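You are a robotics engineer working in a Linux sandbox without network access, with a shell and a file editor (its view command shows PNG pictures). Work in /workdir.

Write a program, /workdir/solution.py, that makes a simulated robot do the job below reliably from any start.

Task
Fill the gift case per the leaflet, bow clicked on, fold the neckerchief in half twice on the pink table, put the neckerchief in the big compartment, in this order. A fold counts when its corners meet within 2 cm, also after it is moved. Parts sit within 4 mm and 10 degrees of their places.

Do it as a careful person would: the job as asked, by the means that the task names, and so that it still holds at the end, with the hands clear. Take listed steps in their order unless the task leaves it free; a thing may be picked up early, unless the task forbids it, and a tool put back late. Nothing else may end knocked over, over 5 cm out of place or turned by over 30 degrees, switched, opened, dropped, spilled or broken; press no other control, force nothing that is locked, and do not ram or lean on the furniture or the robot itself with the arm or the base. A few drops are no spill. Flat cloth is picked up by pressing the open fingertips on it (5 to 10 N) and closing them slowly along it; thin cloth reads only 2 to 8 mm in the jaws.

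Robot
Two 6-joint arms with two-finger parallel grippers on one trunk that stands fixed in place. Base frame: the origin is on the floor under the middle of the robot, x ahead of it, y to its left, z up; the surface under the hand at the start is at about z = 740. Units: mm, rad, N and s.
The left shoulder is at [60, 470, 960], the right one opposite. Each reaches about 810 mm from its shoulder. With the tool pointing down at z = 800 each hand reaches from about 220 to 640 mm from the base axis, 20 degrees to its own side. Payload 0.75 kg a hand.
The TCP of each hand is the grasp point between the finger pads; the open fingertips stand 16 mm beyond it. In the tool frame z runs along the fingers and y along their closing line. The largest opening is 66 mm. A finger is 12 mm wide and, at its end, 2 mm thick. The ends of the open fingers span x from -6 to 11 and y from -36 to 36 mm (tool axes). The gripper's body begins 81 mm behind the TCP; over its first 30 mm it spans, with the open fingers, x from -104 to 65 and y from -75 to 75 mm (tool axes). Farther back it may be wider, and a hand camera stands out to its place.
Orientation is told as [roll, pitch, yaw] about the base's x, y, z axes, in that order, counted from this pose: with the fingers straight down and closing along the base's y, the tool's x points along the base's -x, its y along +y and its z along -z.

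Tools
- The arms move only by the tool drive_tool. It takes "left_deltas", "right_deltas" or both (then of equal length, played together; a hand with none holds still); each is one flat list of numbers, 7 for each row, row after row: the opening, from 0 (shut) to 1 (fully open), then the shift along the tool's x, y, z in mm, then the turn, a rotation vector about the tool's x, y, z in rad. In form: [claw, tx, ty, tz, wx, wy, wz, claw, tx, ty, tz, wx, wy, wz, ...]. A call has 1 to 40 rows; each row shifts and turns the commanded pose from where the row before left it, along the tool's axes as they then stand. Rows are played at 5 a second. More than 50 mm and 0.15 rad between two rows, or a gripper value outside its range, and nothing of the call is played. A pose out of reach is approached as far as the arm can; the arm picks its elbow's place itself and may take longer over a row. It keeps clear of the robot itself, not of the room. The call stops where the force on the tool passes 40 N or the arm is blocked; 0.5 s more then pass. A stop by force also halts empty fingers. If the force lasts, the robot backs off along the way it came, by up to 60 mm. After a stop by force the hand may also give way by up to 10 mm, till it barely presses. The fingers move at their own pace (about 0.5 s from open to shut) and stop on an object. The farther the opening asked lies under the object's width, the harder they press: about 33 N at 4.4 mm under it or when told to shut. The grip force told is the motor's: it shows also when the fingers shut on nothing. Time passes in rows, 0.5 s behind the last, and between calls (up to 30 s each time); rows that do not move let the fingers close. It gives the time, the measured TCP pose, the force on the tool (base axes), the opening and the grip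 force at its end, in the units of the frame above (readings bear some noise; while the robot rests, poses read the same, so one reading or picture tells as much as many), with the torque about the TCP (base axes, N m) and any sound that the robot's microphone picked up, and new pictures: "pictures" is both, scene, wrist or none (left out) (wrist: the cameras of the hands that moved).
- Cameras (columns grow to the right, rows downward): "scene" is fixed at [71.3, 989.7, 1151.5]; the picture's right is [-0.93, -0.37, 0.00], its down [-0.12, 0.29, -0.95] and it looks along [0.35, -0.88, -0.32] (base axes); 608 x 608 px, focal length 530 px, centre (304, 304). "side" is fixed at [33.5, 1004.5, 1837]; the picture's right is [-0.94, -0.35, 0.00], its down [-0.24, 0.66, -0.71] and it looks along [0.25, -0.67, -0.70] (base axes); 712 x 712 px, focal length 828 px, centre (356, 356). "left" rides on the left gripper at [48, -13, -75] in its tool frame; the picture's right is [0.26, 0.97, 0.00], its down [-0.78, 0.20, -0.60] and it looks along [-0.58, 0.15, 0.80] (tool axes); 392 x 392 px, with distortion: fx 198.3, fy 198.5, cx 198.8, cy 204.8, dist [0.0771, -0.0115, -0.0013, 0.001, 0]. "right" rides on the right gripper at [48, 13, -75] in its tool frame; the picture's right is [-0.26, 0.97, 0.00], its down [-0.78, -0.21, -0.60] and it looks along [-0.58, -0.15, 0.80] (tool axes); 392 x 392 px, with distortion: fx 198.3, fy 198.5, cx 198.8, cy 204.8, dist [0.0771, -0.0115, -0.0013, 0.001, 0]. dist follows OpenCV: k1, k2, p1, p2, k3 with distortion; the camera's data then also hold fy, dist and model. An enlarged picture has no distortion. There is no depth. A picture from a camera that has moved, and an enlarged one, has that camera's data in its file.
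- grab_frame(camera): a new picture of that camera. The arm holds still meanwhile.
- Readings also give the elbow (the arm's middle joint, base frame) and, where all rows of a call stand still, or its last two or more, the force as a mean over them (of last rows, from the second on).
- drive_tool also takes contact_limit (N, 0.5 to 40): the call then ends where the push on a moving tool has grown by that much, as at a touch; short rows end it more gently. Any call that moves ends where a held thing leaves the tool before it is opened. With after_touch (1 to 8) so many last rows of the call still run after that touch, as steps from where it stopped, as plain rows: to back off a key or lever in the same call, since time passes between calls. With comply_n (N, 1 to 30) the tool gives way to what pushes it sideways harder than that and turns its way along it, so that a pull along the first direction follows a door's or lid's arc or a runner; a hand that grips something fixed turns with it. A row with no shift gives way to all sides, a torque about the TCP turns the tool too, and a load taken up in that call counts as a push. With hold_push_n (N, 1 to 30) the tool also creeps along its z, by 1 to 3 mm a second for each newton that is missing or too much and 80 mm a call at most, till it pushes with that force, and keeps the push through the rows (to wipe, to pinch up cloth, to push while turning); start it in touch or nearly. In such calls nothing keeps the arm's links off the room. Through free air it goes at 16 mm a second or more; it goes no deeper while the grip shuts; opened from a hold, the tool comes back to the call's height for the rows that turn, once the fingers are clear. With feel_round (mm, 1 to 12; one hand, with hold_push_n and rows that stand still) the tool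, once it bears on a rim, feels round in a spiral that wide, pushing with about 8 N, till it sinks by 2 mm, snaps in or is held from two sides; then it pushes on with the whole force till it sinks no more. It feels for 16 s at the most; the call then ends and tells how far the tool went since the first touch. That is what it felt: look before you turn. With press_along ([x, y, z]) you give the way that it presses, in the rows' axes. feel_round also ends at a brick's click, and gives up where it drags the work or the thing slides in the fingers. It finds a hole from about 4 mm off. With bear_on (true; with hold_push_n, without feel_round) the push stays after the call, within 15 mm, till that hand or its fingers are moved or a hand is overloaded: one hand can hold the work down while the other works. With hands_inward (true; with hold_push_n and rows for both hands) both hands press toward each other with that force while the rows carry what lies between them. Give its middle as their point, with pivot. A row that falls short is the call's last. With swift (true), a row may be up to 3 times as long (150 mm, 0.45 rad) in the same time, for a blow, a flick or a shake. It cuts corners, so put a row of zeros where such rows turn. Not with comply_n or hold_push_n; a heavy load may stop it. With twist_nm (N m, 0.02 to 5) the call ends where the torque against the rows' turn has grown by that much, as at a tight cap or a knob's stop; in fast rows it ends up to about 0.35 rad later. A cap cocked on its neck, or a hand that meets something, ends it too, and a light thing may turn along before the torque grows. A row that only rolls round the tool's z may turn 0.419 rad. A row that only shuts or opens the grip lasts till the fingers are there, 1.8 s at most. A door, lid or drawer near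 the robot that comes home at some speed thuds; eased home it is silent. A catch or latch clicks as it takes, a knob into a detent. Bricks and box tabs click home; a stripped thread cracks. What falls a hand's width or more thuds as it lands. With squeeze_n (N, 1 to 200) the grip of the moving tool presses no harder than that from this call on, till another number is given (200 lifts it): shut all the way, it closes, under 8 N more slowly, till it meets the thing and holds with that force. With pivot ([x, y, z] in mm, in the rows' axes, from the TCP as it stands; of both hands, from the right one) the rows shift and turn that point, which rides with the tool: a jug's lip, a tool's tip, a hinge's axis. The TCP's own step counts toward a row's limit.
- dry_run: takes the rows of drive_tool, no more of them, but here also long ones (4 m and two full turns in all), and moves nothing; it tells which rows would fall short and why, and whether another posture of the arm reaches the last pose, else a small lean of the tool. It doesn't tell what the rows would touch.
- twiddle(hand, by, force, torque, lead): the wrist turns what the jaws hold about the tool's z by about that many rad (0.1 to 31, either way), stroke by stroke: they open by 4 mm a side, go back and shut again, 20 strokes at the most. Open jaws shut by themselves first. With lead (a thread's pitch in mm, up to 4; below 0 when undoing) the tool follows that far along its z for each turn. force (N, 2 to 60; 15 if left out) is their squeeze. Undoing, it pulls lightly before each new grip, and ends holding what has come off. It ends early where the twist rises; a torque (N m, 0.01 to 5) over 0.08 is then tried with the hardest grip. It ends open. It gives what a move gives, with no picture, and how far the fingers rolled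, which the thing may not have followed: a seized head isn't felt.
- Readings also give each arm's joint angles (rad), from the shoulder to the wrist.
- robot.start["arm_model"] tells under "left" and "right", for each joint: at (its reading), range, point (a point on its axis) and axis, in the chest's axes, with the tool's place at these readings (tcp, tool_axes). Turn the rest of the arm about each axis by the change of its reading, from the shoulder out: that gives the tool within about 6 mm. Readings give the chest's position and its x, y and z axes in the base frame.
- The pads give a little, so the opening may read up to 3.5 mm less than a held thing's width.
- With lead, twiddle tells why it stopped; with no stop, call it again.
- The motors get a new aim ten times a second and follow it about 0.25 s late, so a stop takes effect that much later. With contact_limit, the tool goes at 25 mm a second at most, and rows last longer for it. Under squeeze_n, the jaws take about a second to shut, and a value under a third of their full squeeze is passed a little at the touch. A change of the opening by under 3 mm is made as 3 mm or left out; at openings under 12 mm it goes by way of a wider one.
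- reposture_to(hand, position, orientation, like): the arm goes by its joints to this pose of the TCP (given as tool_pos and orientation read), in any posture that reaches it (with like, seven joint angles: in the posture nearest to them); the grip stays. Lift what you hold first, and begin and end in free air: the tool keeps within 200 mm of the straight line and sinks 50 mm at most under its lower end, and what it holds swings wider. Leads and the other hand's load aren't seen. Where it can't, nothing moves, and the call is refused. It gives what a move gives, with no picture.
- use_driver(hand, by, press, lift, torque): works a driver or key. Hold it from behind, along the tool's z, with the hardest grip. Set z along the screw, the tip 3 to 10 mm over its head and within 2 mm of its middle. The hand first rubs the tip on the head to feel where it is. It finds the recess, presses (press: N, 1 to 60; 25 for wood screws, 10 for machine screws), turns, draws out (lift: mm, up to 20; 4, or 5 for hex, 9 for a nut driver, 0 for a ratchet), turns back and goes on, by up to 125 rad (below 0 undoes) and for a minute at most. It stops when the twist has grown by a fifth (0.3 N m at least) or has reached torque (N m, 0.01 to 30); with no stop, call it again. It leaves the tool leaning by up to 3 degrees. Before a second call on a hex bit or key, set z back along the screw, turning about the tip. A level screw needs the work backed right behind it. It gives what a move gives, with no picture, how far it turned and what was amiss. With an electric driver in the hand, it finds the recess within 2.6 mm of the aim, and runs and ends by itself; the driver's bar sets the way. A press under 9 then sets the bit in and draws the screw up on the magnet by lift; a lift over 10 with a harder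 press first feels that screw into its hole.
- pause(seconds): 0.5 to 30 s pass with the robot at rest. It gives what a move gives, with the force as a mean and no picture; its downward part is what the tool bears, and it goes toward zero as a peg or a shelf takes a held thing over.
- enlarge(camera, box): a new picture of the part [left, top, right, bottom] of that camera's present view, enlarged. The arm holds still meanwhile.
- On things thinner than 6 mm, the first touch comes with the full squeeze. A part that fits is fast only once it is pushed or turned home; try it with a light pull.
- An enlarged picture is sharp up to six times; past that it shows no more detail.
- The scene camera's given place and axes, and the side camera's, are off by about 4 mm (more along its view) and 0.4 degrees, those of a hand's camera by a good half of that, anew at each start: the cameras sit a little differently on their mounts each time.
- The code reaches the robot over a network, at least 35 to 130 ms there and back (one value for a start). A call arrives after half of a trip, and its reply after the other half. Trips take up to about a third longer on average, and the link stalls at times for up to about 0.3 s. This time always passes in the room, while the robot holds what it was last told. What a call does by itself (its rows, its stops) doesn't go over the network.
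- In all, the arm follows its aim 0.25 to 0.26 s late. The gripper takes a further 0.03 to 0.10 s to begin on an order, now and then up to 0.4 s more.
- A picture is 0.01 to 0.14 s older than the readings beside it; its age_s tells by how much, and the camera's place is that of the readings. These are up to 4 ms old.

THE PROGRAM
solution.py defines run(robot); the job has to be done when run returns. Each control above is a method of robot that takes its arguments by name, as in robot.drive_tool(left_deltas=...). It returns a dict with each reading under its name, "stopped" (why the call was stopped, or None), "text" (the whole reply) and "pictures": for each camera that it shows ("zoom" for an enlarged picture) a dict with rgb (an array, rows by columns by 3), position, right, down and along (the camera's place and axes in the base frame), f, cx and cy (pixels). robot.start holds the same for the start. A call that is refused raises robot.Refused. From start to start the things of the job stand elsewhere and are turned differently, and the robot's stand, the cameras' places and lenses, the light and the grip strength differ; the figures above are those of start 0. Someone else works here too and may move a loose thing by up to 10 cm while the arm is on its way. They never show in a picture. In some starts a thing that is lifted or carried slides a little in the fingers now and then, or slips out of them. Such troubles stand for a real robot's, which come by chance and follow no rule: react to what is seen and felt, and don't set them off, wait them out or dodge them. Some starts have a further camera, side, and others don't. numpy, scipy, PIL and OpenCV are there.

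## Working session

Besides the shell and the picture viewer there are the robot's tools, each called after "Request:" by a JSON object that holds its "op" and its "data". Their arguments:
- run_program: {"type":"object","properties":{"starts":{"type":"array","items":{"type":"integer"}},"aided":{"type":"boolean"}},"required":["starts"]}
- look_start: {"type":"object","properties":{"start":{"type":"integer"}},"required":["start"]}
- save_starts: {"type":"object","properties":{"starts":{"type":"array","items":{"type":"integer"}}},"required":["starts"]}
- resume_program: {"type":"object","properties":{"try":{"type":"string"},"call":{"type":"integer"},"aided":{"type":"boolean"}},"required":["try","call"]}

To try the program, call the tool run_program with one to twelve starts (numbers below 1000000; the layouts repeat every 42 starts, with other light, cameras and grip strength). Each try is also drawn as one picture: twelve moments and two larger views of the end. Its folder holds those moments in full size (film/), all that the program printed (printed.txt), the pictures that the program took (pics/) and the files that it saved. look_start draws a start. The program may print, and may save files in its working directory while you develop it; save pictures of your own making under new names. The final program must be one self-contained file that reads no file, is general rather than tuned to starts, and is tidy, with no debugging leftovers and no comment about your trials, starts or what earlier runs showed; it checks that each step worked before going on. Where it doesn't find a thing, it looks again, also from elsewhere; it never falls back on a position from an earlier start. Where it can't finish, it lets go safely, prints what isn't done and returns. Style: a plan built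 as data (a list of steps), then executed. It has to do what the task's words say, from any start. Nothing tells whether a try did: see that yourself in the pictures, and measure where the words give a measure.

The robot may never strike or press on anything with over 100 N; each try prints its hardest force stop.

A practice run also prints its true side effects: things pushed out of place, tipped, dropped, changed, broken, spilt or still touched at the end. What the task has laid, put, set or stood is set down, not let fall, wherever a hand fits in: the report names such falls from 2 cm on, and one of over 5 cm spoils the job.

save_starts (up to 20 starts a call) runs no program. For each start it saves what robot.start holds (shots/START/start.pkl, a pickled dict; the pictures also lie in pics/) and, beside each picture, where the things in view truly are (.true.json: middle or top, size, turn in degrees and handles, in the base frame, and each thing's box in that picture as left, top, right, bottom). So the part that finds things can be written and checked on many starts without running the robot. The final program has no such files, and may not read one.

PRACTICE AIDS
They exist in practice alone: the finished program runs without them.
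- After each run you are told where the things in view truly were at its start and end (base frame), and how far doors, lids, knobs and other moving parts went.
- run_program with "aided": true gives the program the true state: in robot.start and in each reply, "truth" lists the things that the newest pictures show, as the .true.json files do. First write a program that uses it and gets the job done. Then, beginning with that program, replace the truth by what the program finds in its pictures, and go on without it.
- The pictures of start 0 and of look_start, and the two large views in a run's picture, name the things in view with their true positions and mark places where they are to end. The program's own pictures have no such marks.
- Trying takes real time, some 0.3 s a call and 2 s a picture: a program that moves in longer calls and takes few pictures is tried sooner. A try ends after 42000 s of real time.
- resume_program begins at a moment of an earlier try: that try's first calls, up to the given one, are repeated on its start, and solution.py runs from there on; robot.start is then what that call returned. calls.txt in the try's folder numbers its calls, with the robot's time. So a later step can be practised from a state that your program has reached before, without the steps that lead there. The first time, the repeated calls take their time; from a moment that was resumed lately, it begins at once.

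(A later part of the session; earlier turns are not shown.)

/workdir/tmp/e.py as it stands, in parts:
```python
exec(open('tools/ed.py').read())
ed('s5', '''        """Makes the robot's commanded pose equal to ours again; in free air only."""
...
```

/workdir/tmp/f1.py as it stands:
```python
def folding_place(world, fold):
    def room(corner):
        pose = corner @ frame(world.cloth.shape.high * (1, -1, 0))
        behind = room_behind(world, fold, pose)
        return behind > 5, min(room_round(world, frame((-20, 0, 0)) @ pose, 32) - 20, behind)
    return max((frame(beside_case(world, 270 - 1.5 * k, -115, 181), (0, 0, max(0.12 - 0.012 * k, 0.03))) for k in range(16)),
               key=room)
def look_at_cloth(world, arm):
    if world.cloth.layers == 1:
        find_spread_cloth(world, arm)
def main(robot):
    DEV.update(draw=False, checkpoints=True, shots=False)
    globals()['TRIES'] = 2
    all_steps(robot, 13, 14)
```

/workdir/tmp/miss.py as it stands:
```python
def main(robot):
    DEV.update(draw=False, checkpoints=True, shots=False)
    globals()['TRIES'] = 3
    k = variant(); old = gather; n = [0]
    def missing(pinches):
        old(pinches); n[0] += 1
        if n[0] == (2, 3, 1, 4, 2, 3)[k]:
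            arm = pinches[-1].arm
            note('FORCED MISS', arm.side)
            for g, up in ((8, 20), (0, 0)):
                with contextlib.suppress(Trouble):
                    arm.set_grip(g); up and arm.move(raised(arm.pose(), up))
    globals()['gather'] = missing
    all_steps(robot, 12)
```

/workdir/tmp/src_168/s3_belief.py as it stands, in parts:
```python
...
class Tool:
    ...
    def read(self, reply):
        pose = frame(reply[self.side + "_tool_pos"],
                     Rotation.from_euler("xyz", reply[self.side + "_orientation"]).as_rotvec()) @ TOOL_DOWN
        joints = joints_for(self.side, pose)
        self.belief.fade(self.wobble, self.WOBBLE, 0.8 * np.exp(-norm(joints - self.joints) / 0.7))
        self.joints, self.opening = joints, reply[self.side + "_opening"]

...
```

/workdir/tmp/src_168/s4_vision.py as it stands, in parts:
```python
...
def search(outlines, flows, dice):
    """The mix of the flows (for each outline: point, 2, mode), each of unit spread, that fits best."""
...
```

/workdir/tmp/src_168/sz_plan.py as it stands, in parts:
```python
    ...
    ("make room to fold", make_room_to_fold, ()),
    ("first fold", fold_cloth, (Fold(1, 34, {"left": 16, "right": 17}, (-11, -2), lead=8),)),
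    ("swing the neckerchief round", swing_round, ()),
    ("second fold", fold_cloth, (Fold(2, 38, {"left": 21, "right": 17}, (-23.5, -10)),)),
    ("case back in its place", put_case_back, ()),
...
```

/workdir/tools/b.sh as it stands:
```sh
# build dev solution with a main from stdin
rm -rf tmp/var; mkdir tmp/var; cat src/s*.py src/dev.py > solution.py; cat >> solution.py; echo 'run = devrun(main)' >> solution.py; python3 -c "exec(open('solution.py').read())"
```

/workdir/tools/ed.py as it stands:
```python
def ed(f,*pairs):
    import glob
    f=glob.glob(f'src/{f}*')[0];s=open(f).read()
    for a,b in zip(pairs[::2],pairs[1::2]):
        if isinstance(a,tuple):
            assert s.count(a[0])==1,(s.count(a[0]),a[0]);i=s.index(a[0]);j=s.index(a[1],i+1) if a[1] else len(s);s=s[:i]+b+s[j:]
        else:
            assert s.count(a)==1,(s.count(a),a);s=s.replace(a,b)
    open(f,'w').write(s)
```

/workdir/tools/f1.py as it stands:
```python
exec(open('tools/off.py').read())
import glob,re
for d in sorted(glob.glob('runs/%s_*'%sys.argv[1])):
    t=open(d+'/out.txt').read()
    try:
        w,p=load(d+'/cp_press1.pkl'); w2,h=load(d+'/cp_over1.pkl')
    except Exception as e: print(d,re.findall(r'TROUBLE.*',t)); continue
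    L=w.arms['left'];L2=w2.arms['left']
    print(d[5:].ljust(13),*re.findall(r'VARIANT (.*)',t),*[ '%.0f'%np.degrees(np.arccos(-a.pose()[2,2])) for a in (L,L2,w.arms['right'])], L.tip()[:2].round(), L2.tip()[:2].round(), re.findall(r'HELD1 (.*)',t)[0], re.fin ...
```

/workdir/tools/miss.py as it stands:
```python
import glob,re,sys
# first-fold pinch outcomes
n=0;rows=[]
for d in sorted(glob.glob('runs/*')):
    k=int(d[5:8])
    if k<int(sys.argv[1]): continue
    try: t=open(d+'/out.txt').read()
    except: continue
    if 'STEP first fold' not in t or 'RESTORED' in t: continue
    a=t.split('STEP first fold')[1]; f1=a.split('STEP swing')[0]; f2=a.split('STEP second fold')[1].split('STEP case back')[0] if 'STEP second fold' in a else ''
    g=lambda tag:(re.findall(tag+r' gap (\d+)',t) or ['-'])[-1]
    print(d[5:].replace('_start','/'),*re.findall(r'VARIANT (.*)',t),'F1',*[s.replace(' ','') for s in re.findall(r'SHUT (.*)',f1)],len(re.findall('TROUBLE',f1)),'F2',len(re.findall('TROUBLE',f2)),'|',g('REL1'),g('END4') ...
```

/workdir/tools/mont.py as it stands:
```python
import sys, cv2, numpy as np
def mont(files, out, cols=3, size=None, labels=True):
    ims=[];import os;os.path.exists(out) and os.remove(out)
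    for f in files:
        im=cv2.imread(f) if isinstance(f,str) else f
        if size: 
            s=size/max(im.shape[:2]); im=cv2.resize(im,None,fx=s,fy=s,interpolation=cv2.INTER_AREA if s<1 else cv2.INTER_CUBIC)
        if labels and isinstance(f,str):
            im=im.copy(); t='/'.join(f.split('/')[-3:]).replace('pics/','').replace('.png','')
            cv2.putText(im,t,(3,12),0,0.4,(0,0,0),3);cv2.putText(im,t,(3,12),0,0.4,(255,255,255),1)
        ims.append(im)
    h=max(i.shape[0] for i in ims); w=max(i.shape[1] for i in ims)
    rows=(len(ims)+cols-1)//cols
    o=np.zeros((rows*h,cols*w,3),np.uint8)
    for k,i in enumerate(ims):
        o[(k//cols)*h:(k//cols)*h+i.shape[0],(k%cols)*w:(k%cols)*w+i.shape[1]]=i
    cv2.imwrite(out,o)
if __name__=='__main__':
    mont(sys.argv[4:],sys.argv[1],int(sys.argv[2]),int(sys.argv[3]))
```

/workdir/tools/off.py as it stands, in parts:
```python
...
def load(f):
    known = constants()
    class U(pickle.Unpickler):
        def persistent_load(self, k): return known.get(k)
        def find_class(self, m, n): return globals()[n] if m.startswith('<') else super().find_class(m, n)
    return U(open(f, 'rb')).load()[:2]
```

```bash
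cd /workdir && cat > tmp/q2.py <<'EOF'
import pickle,sys
for d,t0,t1 in (('168_start186',600,613),('168_start185',515,528),('168_start188',0,0)):
    log=pickle.load(open('runs/'+d+'/log.pkl','rb'))
    if not t1:
        import re
        t=open('runs/'+d+'/out.txt').read(); t0=int(re.search(r'(\d+) SHUT',t)[1])-3; t1=t0+30
    print(d)
    for i,(n,k,r) in enumerate(log):
        if n=='drive_tool' and t0<r['time_s']<t1:
            print(i,r['time_s'],[(r[s+'_opening'],r[s+'_finger_force'],r[s+'_tool_pos'][2]) for s in ('right','left')],r['stopped'])
EOF
python3 tmp/q2.py; grep -n "def held" -A16 src/dev.py
```

```text
168_start186
479 600.4 [(33.8, 0.0, 756.5), (33.8, 0.1, 767.2)] None
480 601.9 [(33.8, 0.1, 756.5), (33.8, 0.0, 761.5)] None
481 603.5 [(33.8, 0.0, 756.5), (33.8, 0.1, 761.0)] None
482 606.9 [(1.8, 3.8, 755.7), (1.6, 4.8, 761.1)] None
483 608.4 [(1.7, 17.0, 755.6), (1.0, 32.9, 761.3)] None
484 610.4 [(1.7, 16.8, 782.3), (0.1, 32.7, 791.3)] None
486 612.2 [(33.7, 0.0, 782.4), (34.1, 0.0, 791.4)] None
168_start185
448 515.3 [(33.9, 0.0, 757.2), (33.4, 0.1, 767.0)] None
449 516.9 [(33.9, 0.0, 757.1), (33.4, 0.1, 758.7)] None
450 518.4 [(33.9, 0.0, 757.1), (33.4, 0.1, 758.6)] None
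451 521.8 [(1.6, 3.3, 758.0), (1.2, 33.1, 758.6)] None
452 523.2 [(1.5, 16.9, 758.0), (1.3, 17.3, 758.5)] None
453 525.5 [(1.5, 17.8, 777.5), (0.0, 25.8, 778.3)] stopped in row 6 (left hand): the held thing left the tool; the commanded pose is now the measured one
454 526.7 [(1.5, 17.8, 785.1), (0.0, 25.5, 801.5)] None
168_start188
476 573.9 [(1.6, 32.3, 755.2), (1.0, 32.1, 760.3)] None
477 575.3 [(1.6, 15.8, 755.1), (1.0, 32.5, 760.3)] None
478 577.5 [(1.6, 15.8, 783.0), (0.2, 32.1, 784.6)] None
481 579.1 [(1.6, 15.6, 803.0), (0.2, 32.4, 807.7)] None
482 581.5 [(1.6, 16.0, 873.8), (0.2, 31.7, 875.7)] None
483 584.4 [(1.6, 16.1, 964.2), (0.2, 31.8, 965.6)] None
488 586.7 [(1.6, 16.4, 928.6), (0.2, 32.1, 932.1)] None
493 588.4 [(1.6, 15.7, 923.0), (0.2, 32.3, 923.7)] None
494 590.8 [(1.6, 16.2, 889.8), (0.2, 32.1, 891.8)] None
495 593.2 [(1.6, 16.5, 853.9), (0.2, 32.0, 856.9)] None
500 596.3 [(1.6, 16.1, 809.0), (0.2, 32.0, 807.7)] None
501 598.3 [(1.6, 16.5, 779.4), (0.2, 32.2, 782.6)] None
502 599.8 [(1.6, 15.9, 759.5), (0.4, 32.5, 762.2)] None
148:def held(world, tag, F, arms):
149-    c = true(world)
150-    if c is not None:
151-        ds = [apply(inv(F), c) - apply(inv(F), a.tip()) for a in arms]
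152-        note(tag + str(world.cloth.layers), *[ints(d[norm(d, axis=1) < 70]) for d in ds])
153-
154-
155-def shot(world, tag, pts=None):
156-    if DEV.get('shots') is not False and world.robot.start.get('truth'):
157-        if pts is None:
158-            m = true(world); pts = np.r_[m + 30, m - 30, m - (70, 0, 0)]
159-        v = world.picture('scene', pts); DEV['k'] = DEV.get('k', 0) + 1
160-        if v:
161-            cv2.imwrite('c%02d_%s%d.jpg' % (DEV['k'], tag, world.cloth.layers), np.clip(v.rgb[..., ::-1], 0, 255).astype(np.uint8))
162-
163-
164-def result(world, tag, F):
```

```bash
cd /workdir && grep -n "Fold(" tmp/src_160/sz_plan.py; python3 tools/f1.py 16[0-4] | cut -c1-150; cat > tmp/q2.py <<'EOF'
import pickle,sys,re,glob
for d in sorted(glob.glob('runs/16[0-48]_*')):
    log=pickle.load(open(d+'/log.pkl','rb'))
    t=open(d+'/out.txt').read(); m=re.search(r'(\d+) SHUT',t)
    if not m: continue
    t0=int(m[1])-0.6
    print(d[5:],re.search(r'CORNER left (.*)',t)[1],[(r['left_opening'],int(r['left_finger_force'])) for n,k,r in log if n=='drive_tool' and t0<r['time_s']<t0+6][:3], re.findall(r'touch left (\[.*?\])',t.split('STEP first fold')[1])[0])
EOF
python3 tmp/q2.py
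```

```text
30:    ("first fold", fold_cloth, (Fold(1, 34, {"left": 23, "right": 17}, (-9, -1)),)),
32:    ("second fold", fold_cloth, (Fold(2, 38, {"left": 21, "right": 26}, (-28, -10)),)),
160_start180  30 29 2 [ 298. -177.] [ 413. -104.] [[-2,-5,11]] [[-1,19,1]] [[-6,4,8],[5,16,10]] RETRY greeting card RETRY greeting card RETRY greeting
160_start181  22 22 2 [ 297. -159.] [425. -93.] [[-4,-9,6]] [[0,15,7]] [[-1,-2,15],[0,7,1]] RETRY short divider RETRY short divider
160_start182  29 29 2 [ 298. -177.] [ 423. -103.] [[-2,-13,7]] [[0,13,6]] [[7,-14,5],[1,7,0]] RETRY long divider TROUBLE the arm was stopped TROUBLE i
160_start183  27 27 2 [ 297. -173.] [ 432. -102.] [[-2,-13,7]] [[0,16,3]] [[2,-6,2],[1,7,0]] RETRY red bow
160_start184  30 30 2 [ 293. -176.] [ 420. -102.] [[-2,-10,7]] [[-13,16,-5]] [[-2,-6,16],[0,8,1]]
160_start75   30 30 2 [ 298. -172.] [430. -97.] [[-1,-13,6]] [[-2,15,9]] [[-6,0,9],[3,7,3]] RETRY greeting card RETRY greeting card RETRY greeting car
161_start144  24 28 1 [ 279. -167.] [ 423. -108.] [[-3,-12,7]] [[-2,11,9]] [[1,-9,5],[0,5,4]]
161_start172  29 29 1 [ 300. -170.] [431. -99.] [[-3,-12,8]] [[-1,14,7]] [[4,-6,7],[3,6,3]]
161_start173  27 33 2 [ 274. -170.] [ 409. -123.] [[-1,-7,10]] [[-2,19,0]] [[-4,-4,7],[3,7,5]]
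161_start175  29 28 1 [ 298. -173.] [ 433. -100.] [[-1,-13,6]] [[1,17,-8]] [[-11,-3,1],[3,6,0]]
161_start180  32 31 2 [ 301. -182.] [438. -97.] [[-1,-13,7]] [[-12,16,-5]] [[-14,-5,13],[3,5,1]]
161_start182  28 28 2 [ 298. -174.] [428. -98.] [[-2,-13,8]] [[2,19,0]] [[-6,-6,1],[0,4,3]]
162_start160  15 25 1 [ 276. -135.] [ 416. -102.] [[-4,-10,7]] [[0,12,13]] [[-5,-5,9],[-1,6,4]]
162_start173  19 25 2 [ 274. -143.] [415. -97.] [[-1,-10,7]] [[-2,16,8]] [[-1,-3,9],[4,7,1]]
162_start175  18 26 2 [ 286. -141.] [ 421. -103.] [[-1,-12,6]] [[-7,15,-6]] [[-11,-9,14],[1,6,1]]
162_start180  18 27 1 [ 290. -141.] [433. -97.] [[-3,-10,11]] [[-1,14,14]] [[10,-6,13],[2,6,4]]
162_start182  18 25 2 [ 282. -146.] [ 421. -103.] [[-2,-12,9]] [[-2,14,-2]] [[-8,-6,6],[3,6,3]]
162_start184  19 24 2 [ 284. -145.] [417. -99.] [[-3,-11,6]] [[-7,16,-6]] [[-7,-7,10],[1,5,4]]
163_start160  24 29 2 [ 293. -158.] [446. -94.] [[-3,-10,7]] [[0,8,4]] [[-6,-4,4],[5,7,0]]
163_start173  28 41 3 [ 282. -168.] [ 430. -144.] [[-2,-13,6]] [[0,9,3]] [[0,-5,8],[0,6,2]]
163_start175  26 30 2 [ 296. -167.] [ 441. -104.] [[-2,-6,12]] [[1,8,4]] [[-5,-3,11],[6,9,3]]
163_start180  27 29 2 [ 299. -168.] [ 437. -102.] [[-1,-12,7]] [[-1,9,3]] [[-3,-2,6],[0,5,1]]
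163_start182  25 30 2 [ 295. -167.] [ 443. -104.] [[-1,-13,7]] [[-1,10,4]] [[1,-5,11],[2,6,2]]
163_start184  28 29 2 [ 293. -169.] [439. -97.] [[-2,-11,6]] [[-2,10,6]] [[-7,-4,8],[2,9,3]]
164_start104  26 34 2 [ 299. -156.] [ 447. -102.] [[-4,-10,8]] [[0,7,3]] [[-2,-2,6],[4,8,3]]
164_start132  27 30 2 [ 300. -156.] [438. -91.] [[-3,-12,5]] [[-2,9,5]] [[-5,-2,2],[3,7,2]]
164_start155  26 30 1 [ 293. -161.] [ 435. -105.] [[-3,-11,12]] [[-2,9,4]] [[-3,-4,10],[4,6,13]]
164_start177  23 31 2 [ 271. -161.] [ 412. -119.] [[-4,-10,7]] [[1,9,4]] [[-7,0,7],[1,8,3]]
164_start180  29 35 1 [ 301. -173.] [ 450. -114.] [[-1,-12,8]] [[-1,9,6]] [[-2,-6,7],[-1,8,11]]
164_start184  27 28 2 [ 295. -164.] [432. -98.] [[-2,-10,9]] [[-2,8,4]] [[-7,-7,11],[1,5,6]]
160_start180 [[1,1,0]] [(1.8, 31), (1.8, 15), (1.8, 15)] [ 0.2 -0.6  0.3]
160_start181 [[2,0,0]] [(1.9, 2), (1.7, 16), (1.7, 16)] [-1.3 -0.3  1.1]
160_start182 [[1,-1,0]] [(1.6, 22), (1.6, 13), (1.6, 13)] [1.9 0.4 0.1]
160_start183 [[0,-1,0]] [(1.6, 23), (1.6, 14), (1.6, 14)] [-0.6 -0.3  0.7]
160_start184 [[0,0,0]] [(1.7, 7), (1.6, 17), (1.6, 16)] [-0.8 -2.5  0.7]
160_start75 [[1,-1,0]] [(1.8, 33), (1.8, 16), (1.8, 16)] [-0.6 -1.2  0.3]
161_start144 [[-1,-2,0]] [(1.9, 5), (1.9, 16), (1.9, 16)] [-0.7 -1.2  0.1]
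161_start172 [[0,-1,0]] [(1.6, 9), (1.6, 14), (1.6, 14)] [0.7 0.5 0.2]
161_start173 [[-1,-1,0]] [(1.7, 7), (1.7, 16), (1.7, 16)] [-0.   0.5 -0.1]
161_start175 [[1,-2,0]] [(1.9, 4), (1.6, 16), (1.6, 16)] [ 0.2 -0.9 -0. ]
161_start180 [[-1,-1,0]] [(1.8, 4), (1.8, 15), (1.8, 15)] [-0.6 -1.6  0.3]
161_start182 [[0,-2,0]] [(1.8, 4), (1.6, 13), (1.6, 13)] [-0.5 -2.  -0.1]
162_start160 [[1,-1,0]] [(1.6, 4), (0.4, 33), (0.4, 33)] [-1.1  0.4  0.8]
162_start173 [[-2,-2,0]] [(1.7, 13), (1.7, 13), (1.7, 13)] [ 0.2 -1.1 -0.1]
162_start175 [[1,-2,0]] [(1.6, 8), (1.6, 15), (1.6, 16)] [ 0.5 -1.   0.1]
162_start180 [[-1,-1,0]] [(1.8, 31), (1.8, 15), (1.8, 15)] [0.  0.1 0.6]
162_start182 [[-1,-2,0]] [(1.8, 2), (1.6, 13), (1.6, 13)] [ 1.6 -0.5  0.1]
162_start184 [[-1,0,0]] [(1.8, 5), (1.6, 16), (1.6, 17)] [ 0.2 -0.4  0.4]
163_start160 [[1,-2,0]] [(1.6, 5), (1.6, 17), (1.2, 16)] [0.2 1.  0.3]
163_start173 [[-1,-1,0]] [(2.0, 8), (1.7, 17), (1.5, 17)] [-0.1  1.3  0.1]
163_start175 [[1,-2,0]] [(1.2, 27), (1.6, 16), (0.9, 16)] [ 0.7 -0.5  0. ]
163_start180 [[0,-1,0]] [(1.8, 7), (1.8, 16), (1.4, 14)] [-0.3  0.3  0.3]
163_start182 [[0,-2,0]] [(1.6, 6), (1.6, 13), (1.4, 13)] [-0.6 -1.7  0.2]
163_start184 [[0,-1,0]] [(1.8, 2), (1.4, 17), (1.3, 16)] [ 0.3 -1.3  0.4]
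164_start104 [[1,-3,0]] [(1.6, 3), (1.6, 17), (0.9, 15)] [ 1.1 -0.3  0.6]
164_start132 [[-1,-2,0]] [(1.7, 2), (1.4, 15), (1.4, 15)] [ 1.7 -0.6  0.3]
164_start155 [[-1,-2,0]] [(1.9, 4), (1.6, 17), (1.2, 16)] [ 0.1 -0.3 -0.1]
164_start177 [[-2,-3,0]] [(1.9, 1), (1.5, 17), (1.3, 16)] [ 2.3 -1.3  0.4]
164_start180 [[-1,0,0]] [(1.8, 5), (1.4, 15), (1.4, 16)] [ 0.6 -0.7  0.5]
164_start184 [[-1,-1,0]] [(1.8, 2), (1.4, 16), (1.1, 16)] [-0.6  0.1  0.3]
168_start178 [[0,-1,0]] [(1.9, 3), (1.6, 17), (1.4, 16)] [ 0.1 -0.1  0.5]
168_start185 [[0,-1,0]] [(1.2, 33), (1.3, 17), (0.0, 25)] [ 0.9 -0.9  0.6]
168_start186 [[1,0,0]] [(1.6, 4), (1.0, 32), (0.1, 32)] [ 2.2 -3.2  0.5]
168_start187 [[0,0,0]] [(1.7, 5), (1.5, 17), (1.5, 17)] [ 0.8 -0.7  0.5]
168_start188 [[1,-1,0]] [(1.0, 32), (1.0, 32), (0.2, 32)] [-1.3 -1.3  0.3]
168_start189 [[0,-2,0]] [(1.7, 3), (1.4, 15), (1.2, 15)] [-0.6 -0.4  0.3]
```

```bash
cd /workdir && python3 tools/reg2.py 164 | head -7; grep -n "landing\|Fold(\|insets" runs/164_start104/solution.py | tail -6; cat tmp/cloth.py; grep -n "def result" -A14 src/dev.py
```

```text
12
164/104  U -3,-16,13 -4,-17,5 | L 1,6,10 -17,-3,19 -23,-4,15 | E 2,8,3 -7,-3,1 -7,0,4 | I 2,3,6 -6,-8,3 -4,-4,6 | 14 13
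164/132  U -3,-9,16 -3,-11,5 | L 2,7,6 -18,0,22 -22,1,17 | E 3,6,1 -5,2,1 -8,1,4 | I 3,1,1 -6,-1,2 -5,1,3 | 12 9
164/155  U -8,-13,6 -2,-9,0 | L 1,4,10 -24,3,15 -20,10,11 | E 3,12,6 -5,2,3 -2,13,5 | I 1,9,6 -3,0,8 -1,11,5 | 14 12
164/177  U -4,-12,13 -4,-15,0 | L 3,9,8 -20,2,21 -28,-1,10 | E 4,9,4 -5,2,2 -22,1,8 | I 2,10,9 -6,0,2 -18,0,11 | 27 22
164/180  U -2,-13,15 -2,-15,9 | L -3,7,9 -15,1,20 -17,2,18 | E -2,8,1 0,1,1 -6,0,4 | I -1,2,2 1,2,2 -2,0,5 | 9 5
164/184  U -3,-16,14 -2,-13,2 | L 1,12,12 -12,-5,19 -20,0,12 | E 4,7,5 -4,-7,1 -4,3,4 | I 3,5,4 -4,-9,1 1,3,3 | 16 15
2053:        x, y = self.fold.landing
2081:        note("RETRY landing")  # DEV
2089:        smooth(world, world.arms["right"], hem.place @ frame((*hem.fold.landing, 0)) @ frame((-23, -hem.half - 3, 0)))
2287:    ("first fold", fold_cloth, (Fold(1, 34, {"left": 16, "right": 17}, (-9, -2)),)),
2289:    ("second fold", fold_cloth, (Fold(2, 38, {"left": 21, "right": 17}, (-28, -9)),)),
2495:        result(world, tag, hem.place @ frame((0, -hem.half - hem.fold.insets["right"], 0)))
def main(robot):
    DEV.update(draw=False, checkpoints=True, shots=False)
    globals()['TRIES'] = 4
    all_steps(robot, 13)
164:def result(world, tag, F):
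165-    c = true(world)
166-    if c is not None:
167-        pairs = [(0, 3), (1, 2)] if world.cloth.layers == 1 else list(itertools.combinations(range(4), 2))
168-        d = np.array([c[i] - c[j] for i, j in pairs])
169-        rel = (d if len(d) == 2 else c[:3] - c[3]) @ F[:3, :3]
170-        note(tag + str(world.cloth.layers), 'gap %d xy %d' % (round(norm(d, axis=1).max()), round(norm(d[:, :2], axis=1).max())), ints(rel), ints(apply(inv(F), c)[3 if len(rel) == 3 else 2, :2]), *DEV['top'])
171-        shot(world, tag)
172-
173-
174-def hem_result(world, tag, hem):
175-    if hem.fold.layers > 1 or tag != 'LAND':
176-        result(world, tag, hem.place @ frame((0, -hem.half - hem.fold.insets["right"], 0)))
177-
178-
```

```bash
cd /workdir && python3 - <<'EOF'
exec(open('tools/ed.py').read())
ed('sz', '{"left": 16, "right": 17}, (-11, -2), lead=8', '{"left": 19, "right": 17}, (-10.5, -2), lead=6', '(-23.5, -10)', '(-25.5, -9)')
EOF
sh tools/b.sh < tmp/cloth.py
```

```text
(no output)
```

Request:
{"op": "run_program", "data": {"starts": [185,186,190,191,192,193], "aided": true}}

```text
start 185: the program ran to its end; ended at 213 s after 130 calls; force stops 0; side effects: none; picture: runs/169_start185/film.png
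truly, at the start (base frame, mm): long divider middle [415.0, 202.0, 765.0], turned 0.0 degrees; short divider middle [285.0, 333.0, 765.0], turned -90.0 degrees; short divider middle [285.0, 297.0, 765.0], turned -90.0 degrees; short divider middle [285.0, 261.0, 765.0], turned -90.0 degrees; greeting card middle [285.0, 369.0, 767.0], turned 0.0 degrees; soap box middle [437.0, 489.0, 779.0], turned 96.0 degrees; rose water bottle middle [450.0, 307.0, 785.0], turned -84.0 degrees; amber oil bottle middle [458.0, 409.0, 785.0], turned 64.0 degrees; incense box middle [650.0, 324.0, 779.0], turned 66.0 degrees; red bow middle [556.0, 283.0, 752.0], turned -3.0 degrees; neckerchief middle [465.0, -291.0, 740.0], its own corners [[280.0, -138.0, 740.0], [313.0, -476.0, 740.0], [651.0, -443.0, 740.0], [618.0, -106.0, 743.0]], 100% lying open; pink table top [580.0, -70.0, 740.0], turned -90.0 degrees; big compartment top [447.0, 45.0, 746.0], turned -90.0 degrees; gift case middle [415.0, 45.0, 765.0], turned -90.0 degrees; gift case leaflet middle [695.0, -72.0, 873.0], turned -89.0 degrees
truly, at the end (base frame, mm): long divider middle [415.0, 202.0, 765.0], turned 0.0 degrees; short divider middle [285.0, 333.0, 765.0], turned -90.0 degrees; short divider middle [285.0, 297.0, 765.0], turned -90.0 degrees; short divider middle [285.0, 261.0, 765.0], turned -90.0 degrees; greeting card middle [285.0, 369.0, 767.0], turned 0.0 degrees; soap box middle [437.0, 489.0, 779.0], turned 96.0 degrees; rose water bottle middle [450.0, 307.0, 785.0], turned -84.0 degrees; amber oil bottle middle [458.0, 409.0, 785.0], turned 64.0 degrees; incense box middle [650.0, 324.0, 779.0], turned 66.0 degrees; red bow middle [556.0, 283.0, 752.0], turned -3.0 degrees; neckerchief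 middle [430.0, -318.0, 741.0], its own corners [[282.0, -162.0, 743.0], [301.0, -479.0, 748.0], [605.0, -480.0, 740.0], [589.0, -142.0, 740.0]], 97% lying open; pink table top [580.0, -70.0, 740.0], turned -90.0 degrees; big compartment top [426.0, 66.0, 746.0], turned -90.0 degrees

start 186: the program ran to its end; ended at 468 s after 276 calls; force stops 0; side effects: none; picture: runs/169_start186/film.png
truly, at the start (base frame, mm): long divider middle [415.0, 202.0, 765.0], turned 0.0 degrees; short divider middle [285.0, 333.0, 765.0], turned -90.0 degrees; short divider middle [285.0, 297.0, 765.0], turned -90.0 degrees; short divider middle [285.0, 261.0, 765.0], turned -90.0 degrees; greeting card middle [285.0, 369.0, 767.0], turned 0.0 degrees; soap box middle [613.0, 341.0, 779.0], turned -69.0 degrees; rose water bottle middle [410.0, 388.0, 785.0], turned 171.0 degrees; amber oil bottle middle [331.0, 481.0, 785.0], turned -145.0 degrees; incense box middle [415.0, 261.0, 779.0], turned -44.0 degrees; red bow middle [520.0, 366.0, 752.0], turned 172.0 degrees; neckerchief middle [404.0, -292.0, 740.0], its own corners [[263.0, -97.0, 740.0], [209.0, -433.0, 740.0], [545.0, -487.0, 740.0], [599.0, -151.0, 740.0]], 100% lying open; pink table top [580.0, -70.0, 740.0], turned -90.0 degrees; big compartment top [447.0, 45.0, 746.0], turned -90.0 degrees; gift case middle [415.0, 45.0, 765.0], turned -90.0 degrees; gift case leaflet middle [720.0, 29.0, 873.0], turned -92.0 degrees
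truly, at the end (base frame, mm): long divider middle [415.0, 202.0, 765.0], turned 0.0 degrees; short divider middle [285.0, 333.0, 765.0], turned -90.0 degrees; short divider middle [285.0, 297.0, 765.0], turned -90.0 degrees; short divider middle [285.0, 261.0, 765.0], turned -90.0 degrees; greeting card middle [285.0, 369.0, 767.0], turned 0.0 degrees; soap box middle [613.0, 341.0, 779.0], turned -69.0 degrees; rose water bottle middle [410.0, 388.0, 785.0], turned 171.0 degrees; amber oil bottle middle [331.0, 481.0, 785.0], turned -145.0 degrees; incense box middle [415.0, 261.0, 779.0], turned -44.0 degrees; red bow middle [520.0, 366.0, 752.0], turned 172.0 degrees; neckerchief middle [416.0, 54.0, 750.0], its own corners [[353.0, -11.0, 747.0], [344.0, -7.0, 746.0], [358.0, -19.0, 748.0], [364.0, -11.0, 746.0]], 20% lying open; pink table top [580.0, -70.0, 740.0], turned -90.0 degrees; big compartment top [428.0, 63.0, 746.0], turned -90.0 degrees; gift case middle [397.0, 63.0, 765.0], turned -90.0 degrees; gift case leaflet middle [720.0, 29.0, 873.0], turned -92.0 degrees

start 190: the program ran to its end; ended at 469 s after 270 calls; force stops 0; side effects: none; picture: runs/169_start190/film.png
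truly, at the start (base frame, mm): long divider middle [415.0, 202.0, 765.0], turned 0.0 degrees; short divider middle [285.0, 333.0, 765.0], turned -90.0 degrees; short divider middle [285.0, 297.0, 765.0], turned -90.0 degrees; short divider middle [285.0, 261.0, 765.0], turned -90.0 degrees; greeting card middle [285.0, 369.0, 767.0], turned 0.0 degrees; soap box middle [602.0, 103.0, 779.0], turned 173.0 degrees; rose water bottle middle [471.0, 330.0, 785.0], turned -171.0 degrees; amber oil bottle middle [723.0, 257.0, 785.0], turned 48.0 degrees; incense box middle [383.0, 275.0, 779.0], turned -15.0 degrees; red bow middle [586.0, 363.0, 752.0], turned -71.0 degrees; neckerchief middle [386.0, -344.0, 740.0], its own corners [[219.0, -171.0, 740.0], [213.0, -511.0, 740.0], [553.0, -517.0, 740.0], [559.0, -177.0, 740.0]], 100% lying open; pink table top [580.0, -70.0, 740.0], turned -90.0 degrees; big compartment top [447.0, 45.0, 746.0], turned -90.0 degrees; gift case middle [415.0, 45.0, 765.0], turned -90.0 degrees
truly, at the end (base frame, mm): long divider middle [415.0, 202.0, 765.0], turned 0.0 degrees; short divider middle [285.0, 333.0, 765.0], turned -90.0 degrees; short divider middle [285.0, 297.0, 765.0], turned -90.0 degrees; short divider middle [285.0, 261.0, 765.0], turned -90.0 degrees; greeting card middle [285.0, 369.0, 767.0], turned 0.0 degrees; soap box middle [602.0, 103.0, 779.0], turned 173.0 degrees; rose water bottle middle [471.0, 330.0, 785.0], turned -171.0 degrees; amber oil bottle middle [723.0, 257.0, 785.0], turned 48.0 degrees; incense box middle [383.0, 275.0, 779.0], turned -15.0 degrees; red bow middle [586.0, 363.0, 752.0], turned -71.0 degrees; neckerchief middle [424.0, 62.0, 749.0], its own corners [[360.0, -6.0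, 746.0], [362.0, -1.0, 750.0], [361.0, -4.0, 752.0], [366.0, -8.0, 746.0]], 21% lying open; pink table top [580.0, -70.0, 740.0], turned -90.0 degrees; big compartment top [427.0, 63.0, 746.0], turned -90.0 degrees; gift case middle [396.0, 63.0, 765.0], turned -90.0 degrees

start 191: the program ran to its end; ended at 445 s after 264 calls; force stops 0; side effects: none; picture: runs/169_start191/film.png
truly, at the start (base frame, mm): long divider middle [415.0, 202.0, 765.0], turned 0.0 degrees; short divider middle [285.0, 333.0, 765.0], turned -90.0 degrees; short divider middle [285.0, 297.0, 765.0], turned -90.0 degrees; short divider middle [285.0, 261.0, 765.0], turned -90.0 degrees; greeting card middle [285.0, 369.0, 767.0], turned 0.0 degrees; soap box middle [519.0, 256.0, 779.0], turned 65.0 degrees; rose water bottle middle [562.0, 458.0, 785.0], turned 149.0 degrees; amber oil bottle middle [474.0, 414.0, 785.0], turned -39.0 degrees; incense box middle [657.0, 367.0, 779.0], turned -83.0 degrees; red bow middle [612.0, 234.0, 752.0], turned -30.0 degrees; neckerchief middle [404.0, -264.0, 740.0], its own corners [[224.0, -104.0, 740.0], [244.0, -444.0, 740.0], [584.0, -424.0, 740.0], [564.0, -84.0, 740.0]], 100% lying open; pink table top [580.0, -70.0, 740.0], turned -90.0 degrees; big compartment top [447.0, 45.0, 746.0], turned -90.0 degrees; gift case middle [415.0, 45.0, 765.0], turned -90.0 degrees
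truly, at the end (base frame, mm): long divider middle [415.0, 202.0, 765.0], turned 0.0 degrees; short divider middle [285.0, 333.0, 765.0], turned -90.0 degrees; short divider middle [285.0, 297.0, 765.0], turned -90.0 degrees; short divider middle [285.0, 261.0, 765.0], turned -90.0 degrees; greeting card middle [285.0, 369.0, 767.0], turned 0.0 degrees; soap box middle [519.0, 256.0, 779.0], turned 65.0 degrees; rose water bottle middle [562.0, 458.0, 785.0], turned 149.0 degrees; amber oil bottle middle [474.0, 414.0, 785.0], turned -39.0 degrees; incense box middle [657.0, 367.0, 779.0], turned -83.0 degrees; red bow middle [612.0, 234.0, 752.0], turned -30.0 degrees; neckerchief middle [427.0, 64.0, 750.0], its own corners [[359.0, 2.0, 751.0], [366.0, -3.0, 747.0], [364.0, 2.0, 751.0], [362.0, -2.0, 746.0]], 20% lying open; pink table top [580.0, -70.0, 740.0], turned -90.0 degrees; big compartment top [427.0, 67.0, 746.0], turned -90.0 degrees; gift case middle [396.0, 67.0, 765.0], turned -90.0 degrees

start 192: the program ran to its end; ended at 319 s after 208 calls; force stops 0; side effects: none; picture: runs/169_start192/film.png
truly, at the start (base frame, mm): long divider middle [415.0, 202.0, 765.0], turned 0.0 degrees; short divider middle [285.0, 333.0, 765.0], turned -90.0 degrees; short divider middle [285.0, 297.0, 765.0], turned -90.0 degrees; short divider middle [285.0, 261.0, 765.0], turned -90.0 degrees; greeting card middle [285.0, 369.0, 767.0], turned 0.0 degrees; soap box middle [395.0, 351.0, 779.0], turned 15.0 degrees; rose water bottle middle [413.0, 474.0, 785.0], turned -83.0 degrees; amber oil bottle middle [534.0, 253.0, 785.0], turned -98.0 degrees; incense box middle [346.0, 426.0, 779.0], turned 64.0 degrees; red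 bow middle [621.0, 177.0, 752.0], turned -45.0 degrees; neckerchief middle [447.0, -300.0, 740.0], its own corners [[230.0, -196.0, 740.0], [343.0, -517.0, 740.0], [664.0, -404.0, 740.0], [551.0, -83.0, 740.0]], 100% lying open; pink table top [580.0, -70.0, 740.0], turned -90.0 degrees; big compartment top [447.0, 45.0, 746.0], turned -90.0 degrees; gift case middle [415.0, 45.0, 765.0], turned -90.0 degrees
truly, at the end (base frame, mm): long divider middle [415.0, 202.0, 765.0], turned 0.0 degrees; short divider middle [285.0, 333.0, 765.0], turned -90.0 degrees; short divider middle [285.0, 297.0, 765.0], turned -90.0 degrees; short divider middle [285.0, 261.0, 765.0], turned -90.0 degrees; greeting card middle [285.0, 369.0, 767.0], turned 0.0 degrees; soap box middle [395.0, 351.0, 779.0], turned 15.0 degrees; rose water bottle middle [413.0, 474.0, 785.0], turned -83.0 degrees; amber oil bottle middle [534.0, 253.0, 785.0], turned -98.0 degrees; incense box middle [346.0, 426.0, 779.0], turned 64.0 degrees; red bow middle [621.0, 177.0, 752.0], turned -45.0 degrees; neckerchief middle [482.0, -258.0, 741.0], its own corners [[289.0, -154.0, 738.0], [387.0, -439.0, 748.0], [683.0, -383.0, 740.0], [593.0, -55.0, 740.0]], 89% lying open; pink table top [580.0, -70.0, 740.0], turned -90.0 degrees; big compartment top [428.0, 65.0, 746.0], turned -90.0 degrees; gift case middle [396.0, 65.0, 765.0], turned -90.0 degrees

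start 193: the program ran to its end; ended at 448 s after 264 calls; force stops 0; side effects: none; picture: runs/169_start193/film.png
truly, at the start (base frame, mm): long divider middle [415.0, 202.0, 765.0], turned 0.0 degrees; short divider middle [285.0, 333.0, 765.0], turned -90.0 degrees; short divider middle [285.0, 297.0, 765.0], turned -90.0 degrees; short divider middle [285.0, 261.0, 765.0], turned -90.0 degrees; greeting card middle [285.0, 369.0, 767.0], turned 0.0 degrees; soap box middle [406.0, 509.0, 779.0], turned -132.0 degrees; rose water bottle middle [467.0, 264.0, 785.0], turned 103.0 degrees; amber oil bottle middle [514.0, 431.0, 785.0], turned 120.0 degrees; incense box middle [260.0, 414.0, 779.0], turned 17.0 degrees; red bow middle [434.0, 408.0, 752.0], turned 46.0 degrees; neckerchief middle [414.0, -252.0, 740.0], its own corners [[250.0, -76.0, 740.0], [238.0, -416.0, 740.0], [578.0, -428.0, 740.0], [590.0, -88.0, 740.0]], 100% lying open; pink table top [580.0, -70.0, 740.0], turned -90.0 degrees; big compartment top [447.0, 45.0, 746.0], turned -90.0 degrees; gift case middle [415.0, 45.0, 765.0], turned -90.0 degrees; gift case leaflet middle [717.0, 114.0, 873.0], turned -94.0 degrees
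truly, at the end (base frame, mm): long divider middle [415.0, 202.0, 765.0], turned 0.0 degrees; short divider middle [285.0, 333.0, 765.0], turned -90.0 degrees; short divider middle [285.0, 297.0, 765.0], turned -90.0 degrees; short divider middle [285.0, 261.0, 765.0], turned -90.0 degrees; greeting card middle [285.0, 369.0, 767.0], turned 0.0 degrees; soap box middle [406.0, 509.0, 779.0], turned -132.0 degrees; rose water bottle middle [467.0, 264.0, 785.0], turned 103.0 degrees; amber oil bottle middle [514.0, 431.0, 785.0], turned 120.0 degrees; incense box middle [260.0, 414.0, 779.0], turned 17.0 degrees; red bow middle [434.0, 408.0, 752.0], turned 46.0 degrees; neckerchief middle [421.0, 66.0, 750.0], its own corners [[363.0, -9.0, 748.0], [366.0, -2.0, 750.0], [366.0, -11.0, 752.0], [366.0, -7.0, 746.0]], 20% lying open; pink table top [580.0, -70.0, 740.0], turned -90.0 degrees; big compartment top [426.0, 66.0, 746.0], turned -90.0 degrees; gift case middle [395.0, 66.0, 765.0], turned -90.0 degrees; gift case leaflet middle [717.0, 114.0, 873.0], turned -94.0 degrees
```

```bash
cd /workdir; for s in 185 192; do echo == $s; sed -n '/STEP first fold/,$p' runs/169_start$s/out.txt | grep -v "settle\|CHECKPOINT\|candidate\|PLACE\|^first" | cut -c1-150; done; python3 tools/miss.py 169
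```

```text
== 185
83 STEP first fold
95 STAGE [26.1 14.6] 3.94
103 touch right [3.3 1.2 2.4] [ -3.7 -11.1   7.4] [0.6 0.5 3.7]
110 STAGE [-3.8 -1.2] 0.88
116 CORNER right [[-1,-2,0]]
122 CORNER left [[-2,-2,0]]
130 touch right [ 0.6 -0.1  0.3] [-12.    3.6   4. ] [-0.6 -0.3 19.5]
138 touch left [ 0.8 -1.7  0.2] [-2.7 -9.5  2.2] [ 1.7 -7.4 12.8]
141 SHUT [(1.5, 16.6), (0.0, 25.9)]
144 UPr1 [[-1,-14,4]]
150 TROUBLE the fingers get no hold of the neckerchief
163 STAGE [-28.  -10.4] 0.06
172 touch right [0.9 1.5 1.5] [ 0.9 -2.7 -2.1] [-0.9 -0.6 12.1]
178 STAGE [-4.6 -4.2] 1.30
183 TROUBLE a corner of the neckerchief is not to be seen
193 STAGE [-4.6 -4.3] 1.30
198 TROUBLE a corner of the neckerchief is not to be seen
207 STAGE [-4.5 -4.2] 1.29
213 TROUBLE a corner of the neckerchief is not to be seen
213 FAILED first fold
real 296.0543293952942 cpu 27.250360096
== 192
80 STEP first fold
92 STAGE [-63.9 -38.7] 7.00
100 touch right [-0.1  1.4  1.6] [-3.6 -1.6  4.3] [ 0.7 -0.6  8.6]
107 STAGE [-3.8 -6.5] 0.63
112 CORNER right [[0,0,0]]
119 CORNER left [[0,-2,0]]
126 touch right [-0.4 -0.9  0.5] [-2.   2.3 -0.2] [-0.3 -0.9 17.6]
132 touch left [ 1.   0.2 -0.2] [-0.9  7.1  4.1] [-0.9  2.8 15.1]
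135 SHUT [(1.7, 14.6), (1.1, 25.7)]
138 STOP ['stopped in row 4 (left hand): the held thing left the tool; the commanded pose is now the measured one']
138 CARRY STOP [1.7, 0.0]
140 UPr1 [[-2,-11,7]]
146 TROUBLE the fingers get no hold of the neckerchief
158 STAGE [-34.4  -7.9] -0.83
166 touch right [1.2 0.5 1.3] [-3.4 -5.5  0.9] [ 0.5  1.  10.8]
193 STAGE [-26.8  -9.8] 3.79
204 touch right [ 1.8 -0.2  1.4] [ 1.9 -8.3  7.8] [-0.5 -1.5  5. ]
230 STAGE [-22.3  -5.1] 3.54
241 touch right [-0.9 -0.5  1.3] [ 2.6  5.1 -2.1] [-2.  -0.6  7.5]
267 TROUBLE the neckerchief is not to be seen
293 TROUBLE the neckerchief is not to be seen
318 TROUBLE the neckerchief is not to be seen
318 FAILED first fold
real 410.16857981681824 cpu 39.483639574
169/185 F1 [(1.5,16.6),(0.0,25.9)] 4 F2 0 | - - -
169/186 F1 [(1.6,32.8),(1.0,33.4)] 0 F2 0 | 16 15 20
169/190 F1 [(1.7,19.3),(0.8,32.9)] 0 F2 0 | 13 12 9
169/191 F1 [(1.8,31.1),(1.8,6.9)] 0 F2 0 | 16 14 9
169/192 F1 [(1.7,14.6),(1.1,25.7)] 4 F2 0 | - - -
169/193 F1 [(1.6,15.4),(1.3,32.7)] 0 F2 0 | 10 7 9
```

```bash
cd /workdir && sed -n '1,/^def find_corner/p' src/sa_sight.py; grep -n "def hand_at" -A8 src/*.py; grep -n "FINGERTIP =\|FINGER_POINTS =" -A1 src/*.py; ls runs/169_start185/pics | tail -8; ls runs/169_start192/pics | tail -8
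```

```text
# ---------------------------------------------------------------------------------------------
# Seeing the cloth.  In its frame the next crease runs along y and an open edge lies at -y.
# ---------------------------------------------------------------------------------------------

def closed(mask, size=11):
    disc = cv2.getStructuringElement(cv2.MORPH_ELLIPSE, (size, size))
    return cv2.morphologyEx(np.uint8(mask), cv2.MORPH_CLOSE, disc) > 0


def silhouette(world, views, level):
    """The points at that level which all views take for cloth, and those of them on its rim."""
    steps, centre = np.arange(-320, 321, 2.0), world.cloth.pose()[:3, 3]
    grid = np.stack(np.meshgrid(centre[0] + steps, centre[1] + steps, [level + 2]), -1)[:, :, 0]
    seen = free = np.zeros(grid.shape[:2], bool)
    for view in views:
        at = np.float32(view.project(grid))
        depth = np.minimum(cast(view, view.arms + world.scene(world.cloth)[1:], view.grid(130))[0], 1e4)
        depth = sample(cv2.erode(np.float32(depth.reshape(130, 130)), np.ones((3, 3))), at / view.size * 130 - 0.5)
        hidden = ~view.shows(at, 2) | (depth < 0.95 * norm(grid - view.pose[:3, 3], axis=2))
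        red, blue, _ = np.moveaxis(sample(view.tints, at), -1, 0)
        purple = (blue > 0.17) & (abs(red - 0.4) < 0.24) & ~hidden
        seen, free = seen | closed(purple), free | ~closed(purple | hidden)
    _, labels, stats, _ = cv2.connectedComponentsWithStats(cv2.morphologyEx(np.uint8(seen & ~free), cv2.MORPH_OPEN, None))
    mask = closed((labels > 0) & (stats[labels, cv2.CC_STAT_AREA] > 250), 61)
    draw_silhouette(views, grid, mask, free)  # DEV
    return grid[mask], grid[mask > cv2.erode(np.uint8(mask), None)]


def edge_of(rim, axis, sign, span):
    """The line through the rim's points on one side, within a span along it: (slope, offset)."""
    rim = rim[(rim[:, 1 - axis] > span[0]) & (rim[:, 1 - axis] < span[1]) & (sign * rim[:, axis] > 0)]
    if len(rim) < 6:
        raise Trouble("an edge of the neckerchief is hidden")
    along, out = rim[:, 1 - axis], rim[:, axis]
    edge = 0, np.median(out)
    for scale in (12, 6, 4, 4):
        edge = np.polyfit(along, out, 1, w=1 / (1 + ((out - np.polyval(edge, along)) / scale) ** 2))
    return edge


def outline_cloth(world, views):
    """Fits a rectangle to the folded cloth, by its open edge and the corners at that."""
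    cloth, (area, rim) = world.cloth, silhouette(world, views, TABLE_Z)
    if len(area) < 1500:
        raise Trouble("the neckerchief is not to be seen")
    centre, size, angle = cv2.minAreaRect(np.float32(area[:, :2]))
    poses = [frame((*centre, TABLE_Z), (0, 0, np.radians(angle) + k * QUARTER)) for k in range(4)
             if size[k % 2] > 0.65 * size[1 - k % 2]]
    pose = max(poses, key=lambda option: option[:3, 0] @ cloth.pose()[:3, 0])
    x, y, _ = apply(inv(pose), area).max(0)
    pose = pose @ yawed(np.clip(edge_of(apply(inv(pose), rim), 1, -1, (22 - x, x - 22))[0], -0.2, 0.2))
    own = apply(inv(pose), rim)
    span, spot = ((14 - y, 0.3 * y), 25 - y) if cloth.layers == 2 else ((-30, 45), 0)
    xs = [np.polyval(edge_of(own, 0, sign, span), spot) for sign in (-1, 1)]
    ys = [edge_of(own, 1, sign, (-45, 45))[1] for sign in (-1, 1)]
    cloth.put(None, pose @ frame((np.mean(xs), np.mean(ys), 0)), np.zeros(6))
    cloth.shape = sheet(np.ptp(xs), np.ptp(ys))
    note("OUTLINE", cloth.pose()[:2, 3], np.degrees(heading(cloth.pose()[:, 0])), 2 * cloth.shape.high[:2], np.array(size))  # DEV
    shares = np.ptp([xs, ys], axis=1) / (680 / cloth.layers, 170)
    if shares.min() < 0.65 or shares.max() > 1.15:
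        raise Trouble("the neckerchief does not lie folded in half")


def find_spread_cloth(world, arm):
    """Measures the cloth while it still lies spread out; its x is taken to point away from the robot."""
    cloth, arm.grip = world.cloth, FULL_OPENING
    make_way(world, arm)
    if cloth in world.things:
        travel(world, arm, within_reach(arm, hand_at(cloth.pose()[:3, 3] + (-40, 0, 190), 0)))
    views = world.pictures(arm, around(cloth, 30))
    if cloth not in world.things or not world.track(cloth, views, on_table(2, 0.01)):
        views = look_round(world, arm) + [world.picture(name) for name in world.fixed_cameras]
        candidates = TableMap(views, world.scene(cloth)[2:]).find(CLOTH, ["purple"], np.eye(4), spins(15, QUARTER))
        if not world.identify(cloth, views, candidates, on_table(8, 0.08)):
            raise Trouble("the neckerchief is not to be seen")
    if len(silhouette(world, views, TABLE_Z - 1)[0]) < 0.62 * 170 ** 2:
        raise Trouble("the neckerchief does not lie spread out")
    cloth.put(None, max((cloth.pose() @ yawed(angle) for angle in spins(4)), key=lambda pose: pose[0, 0]), on_table(2, 0.01))


def views_of_cloth(world, arm):
    """Pictures of the folded cloth from above both of its sides."""
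    make_way(world, arm)
    arm.grip = FULL_OPENING
    lookouts = [[world.cloth.pose() @ hand_at((0, way * y, 200), way * QUARTER, -0.25) for y in (-40, 80)]
                for way in (1, -1)]
    for pose in min(lookouts, key=lambda poses: sum(strain(arm, pose, 0) for pose in poses)):
        travel(world, arm, within_reach(arm, pose))
        yield world.picture(arm.side)


def look_at_cloth(world, arm):
    if world.cloth.layers == 1:
        find_spread_cloth(world, arm)
    else:
        outline_cloth(world, list(views_of_cloth(world, arm)))


def find_corner(world, arm, guess, way, behind=45):
src/s6_world.py:18:def hand_at(tip, yaw, lean=0.0, towards=None):
src/s6_world.py-19-    """A tool pose by its fingertips' place; with lean they point out along the heading towards."""
src/s6_world.py-20-    towards = yaw if towards is None else towards
src/s6_world.py-21-    return frame(tip, (0, 0, towards)) @ frame(turn=(0, -lean, 0)) @ yawed(yaw - towards) @ TOOL_DOWN @ frame(-FINGERTIP)
src/s6_world.py-22-
src/s6_world.py-23-
src/s6_world.py-24-class World:
src/s6_world.py-25-    def __init__(self, robot):
src/s6_world.py-26-        self.robot, self.belief, self.dice = robot, Belief(), np.random.default_rng(0)
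src/s1_geometry.py:25:FINGERTIP = np.array([4.5, 0.0, 16.0])
src/s1_geometry.py-26-FULL_OPENING = 66.0
--
src/s6_world.py:15:FINGER_POINTS = surface_points(fingers(20), 9)
src/s6_world.py-16-
151_zoom.json
151_zoom.png
152_zoom.json
152_zoom.png
153_zoom.json
153_zoom.png
156_right.json
156_right.png
234_right.json
234_right.png
236_right.json
236_right.png
237_scene.json
237_scene.png
238_side.json
238_side.png
```

```bash
cd /workdir; python3 tools/mont.py tmp/m.png 3 480 runs/169_start185/pics/152_zoom.png runs/169_start185/pics/153_zoom.png runs/169_start185/pics/156_right.png $(ls runs/169_start192/pics/*_zoom.png | tail -2) $(ls runs/169_start192/pics/22*_right.png | head -1)
```

```text
(no output)
```

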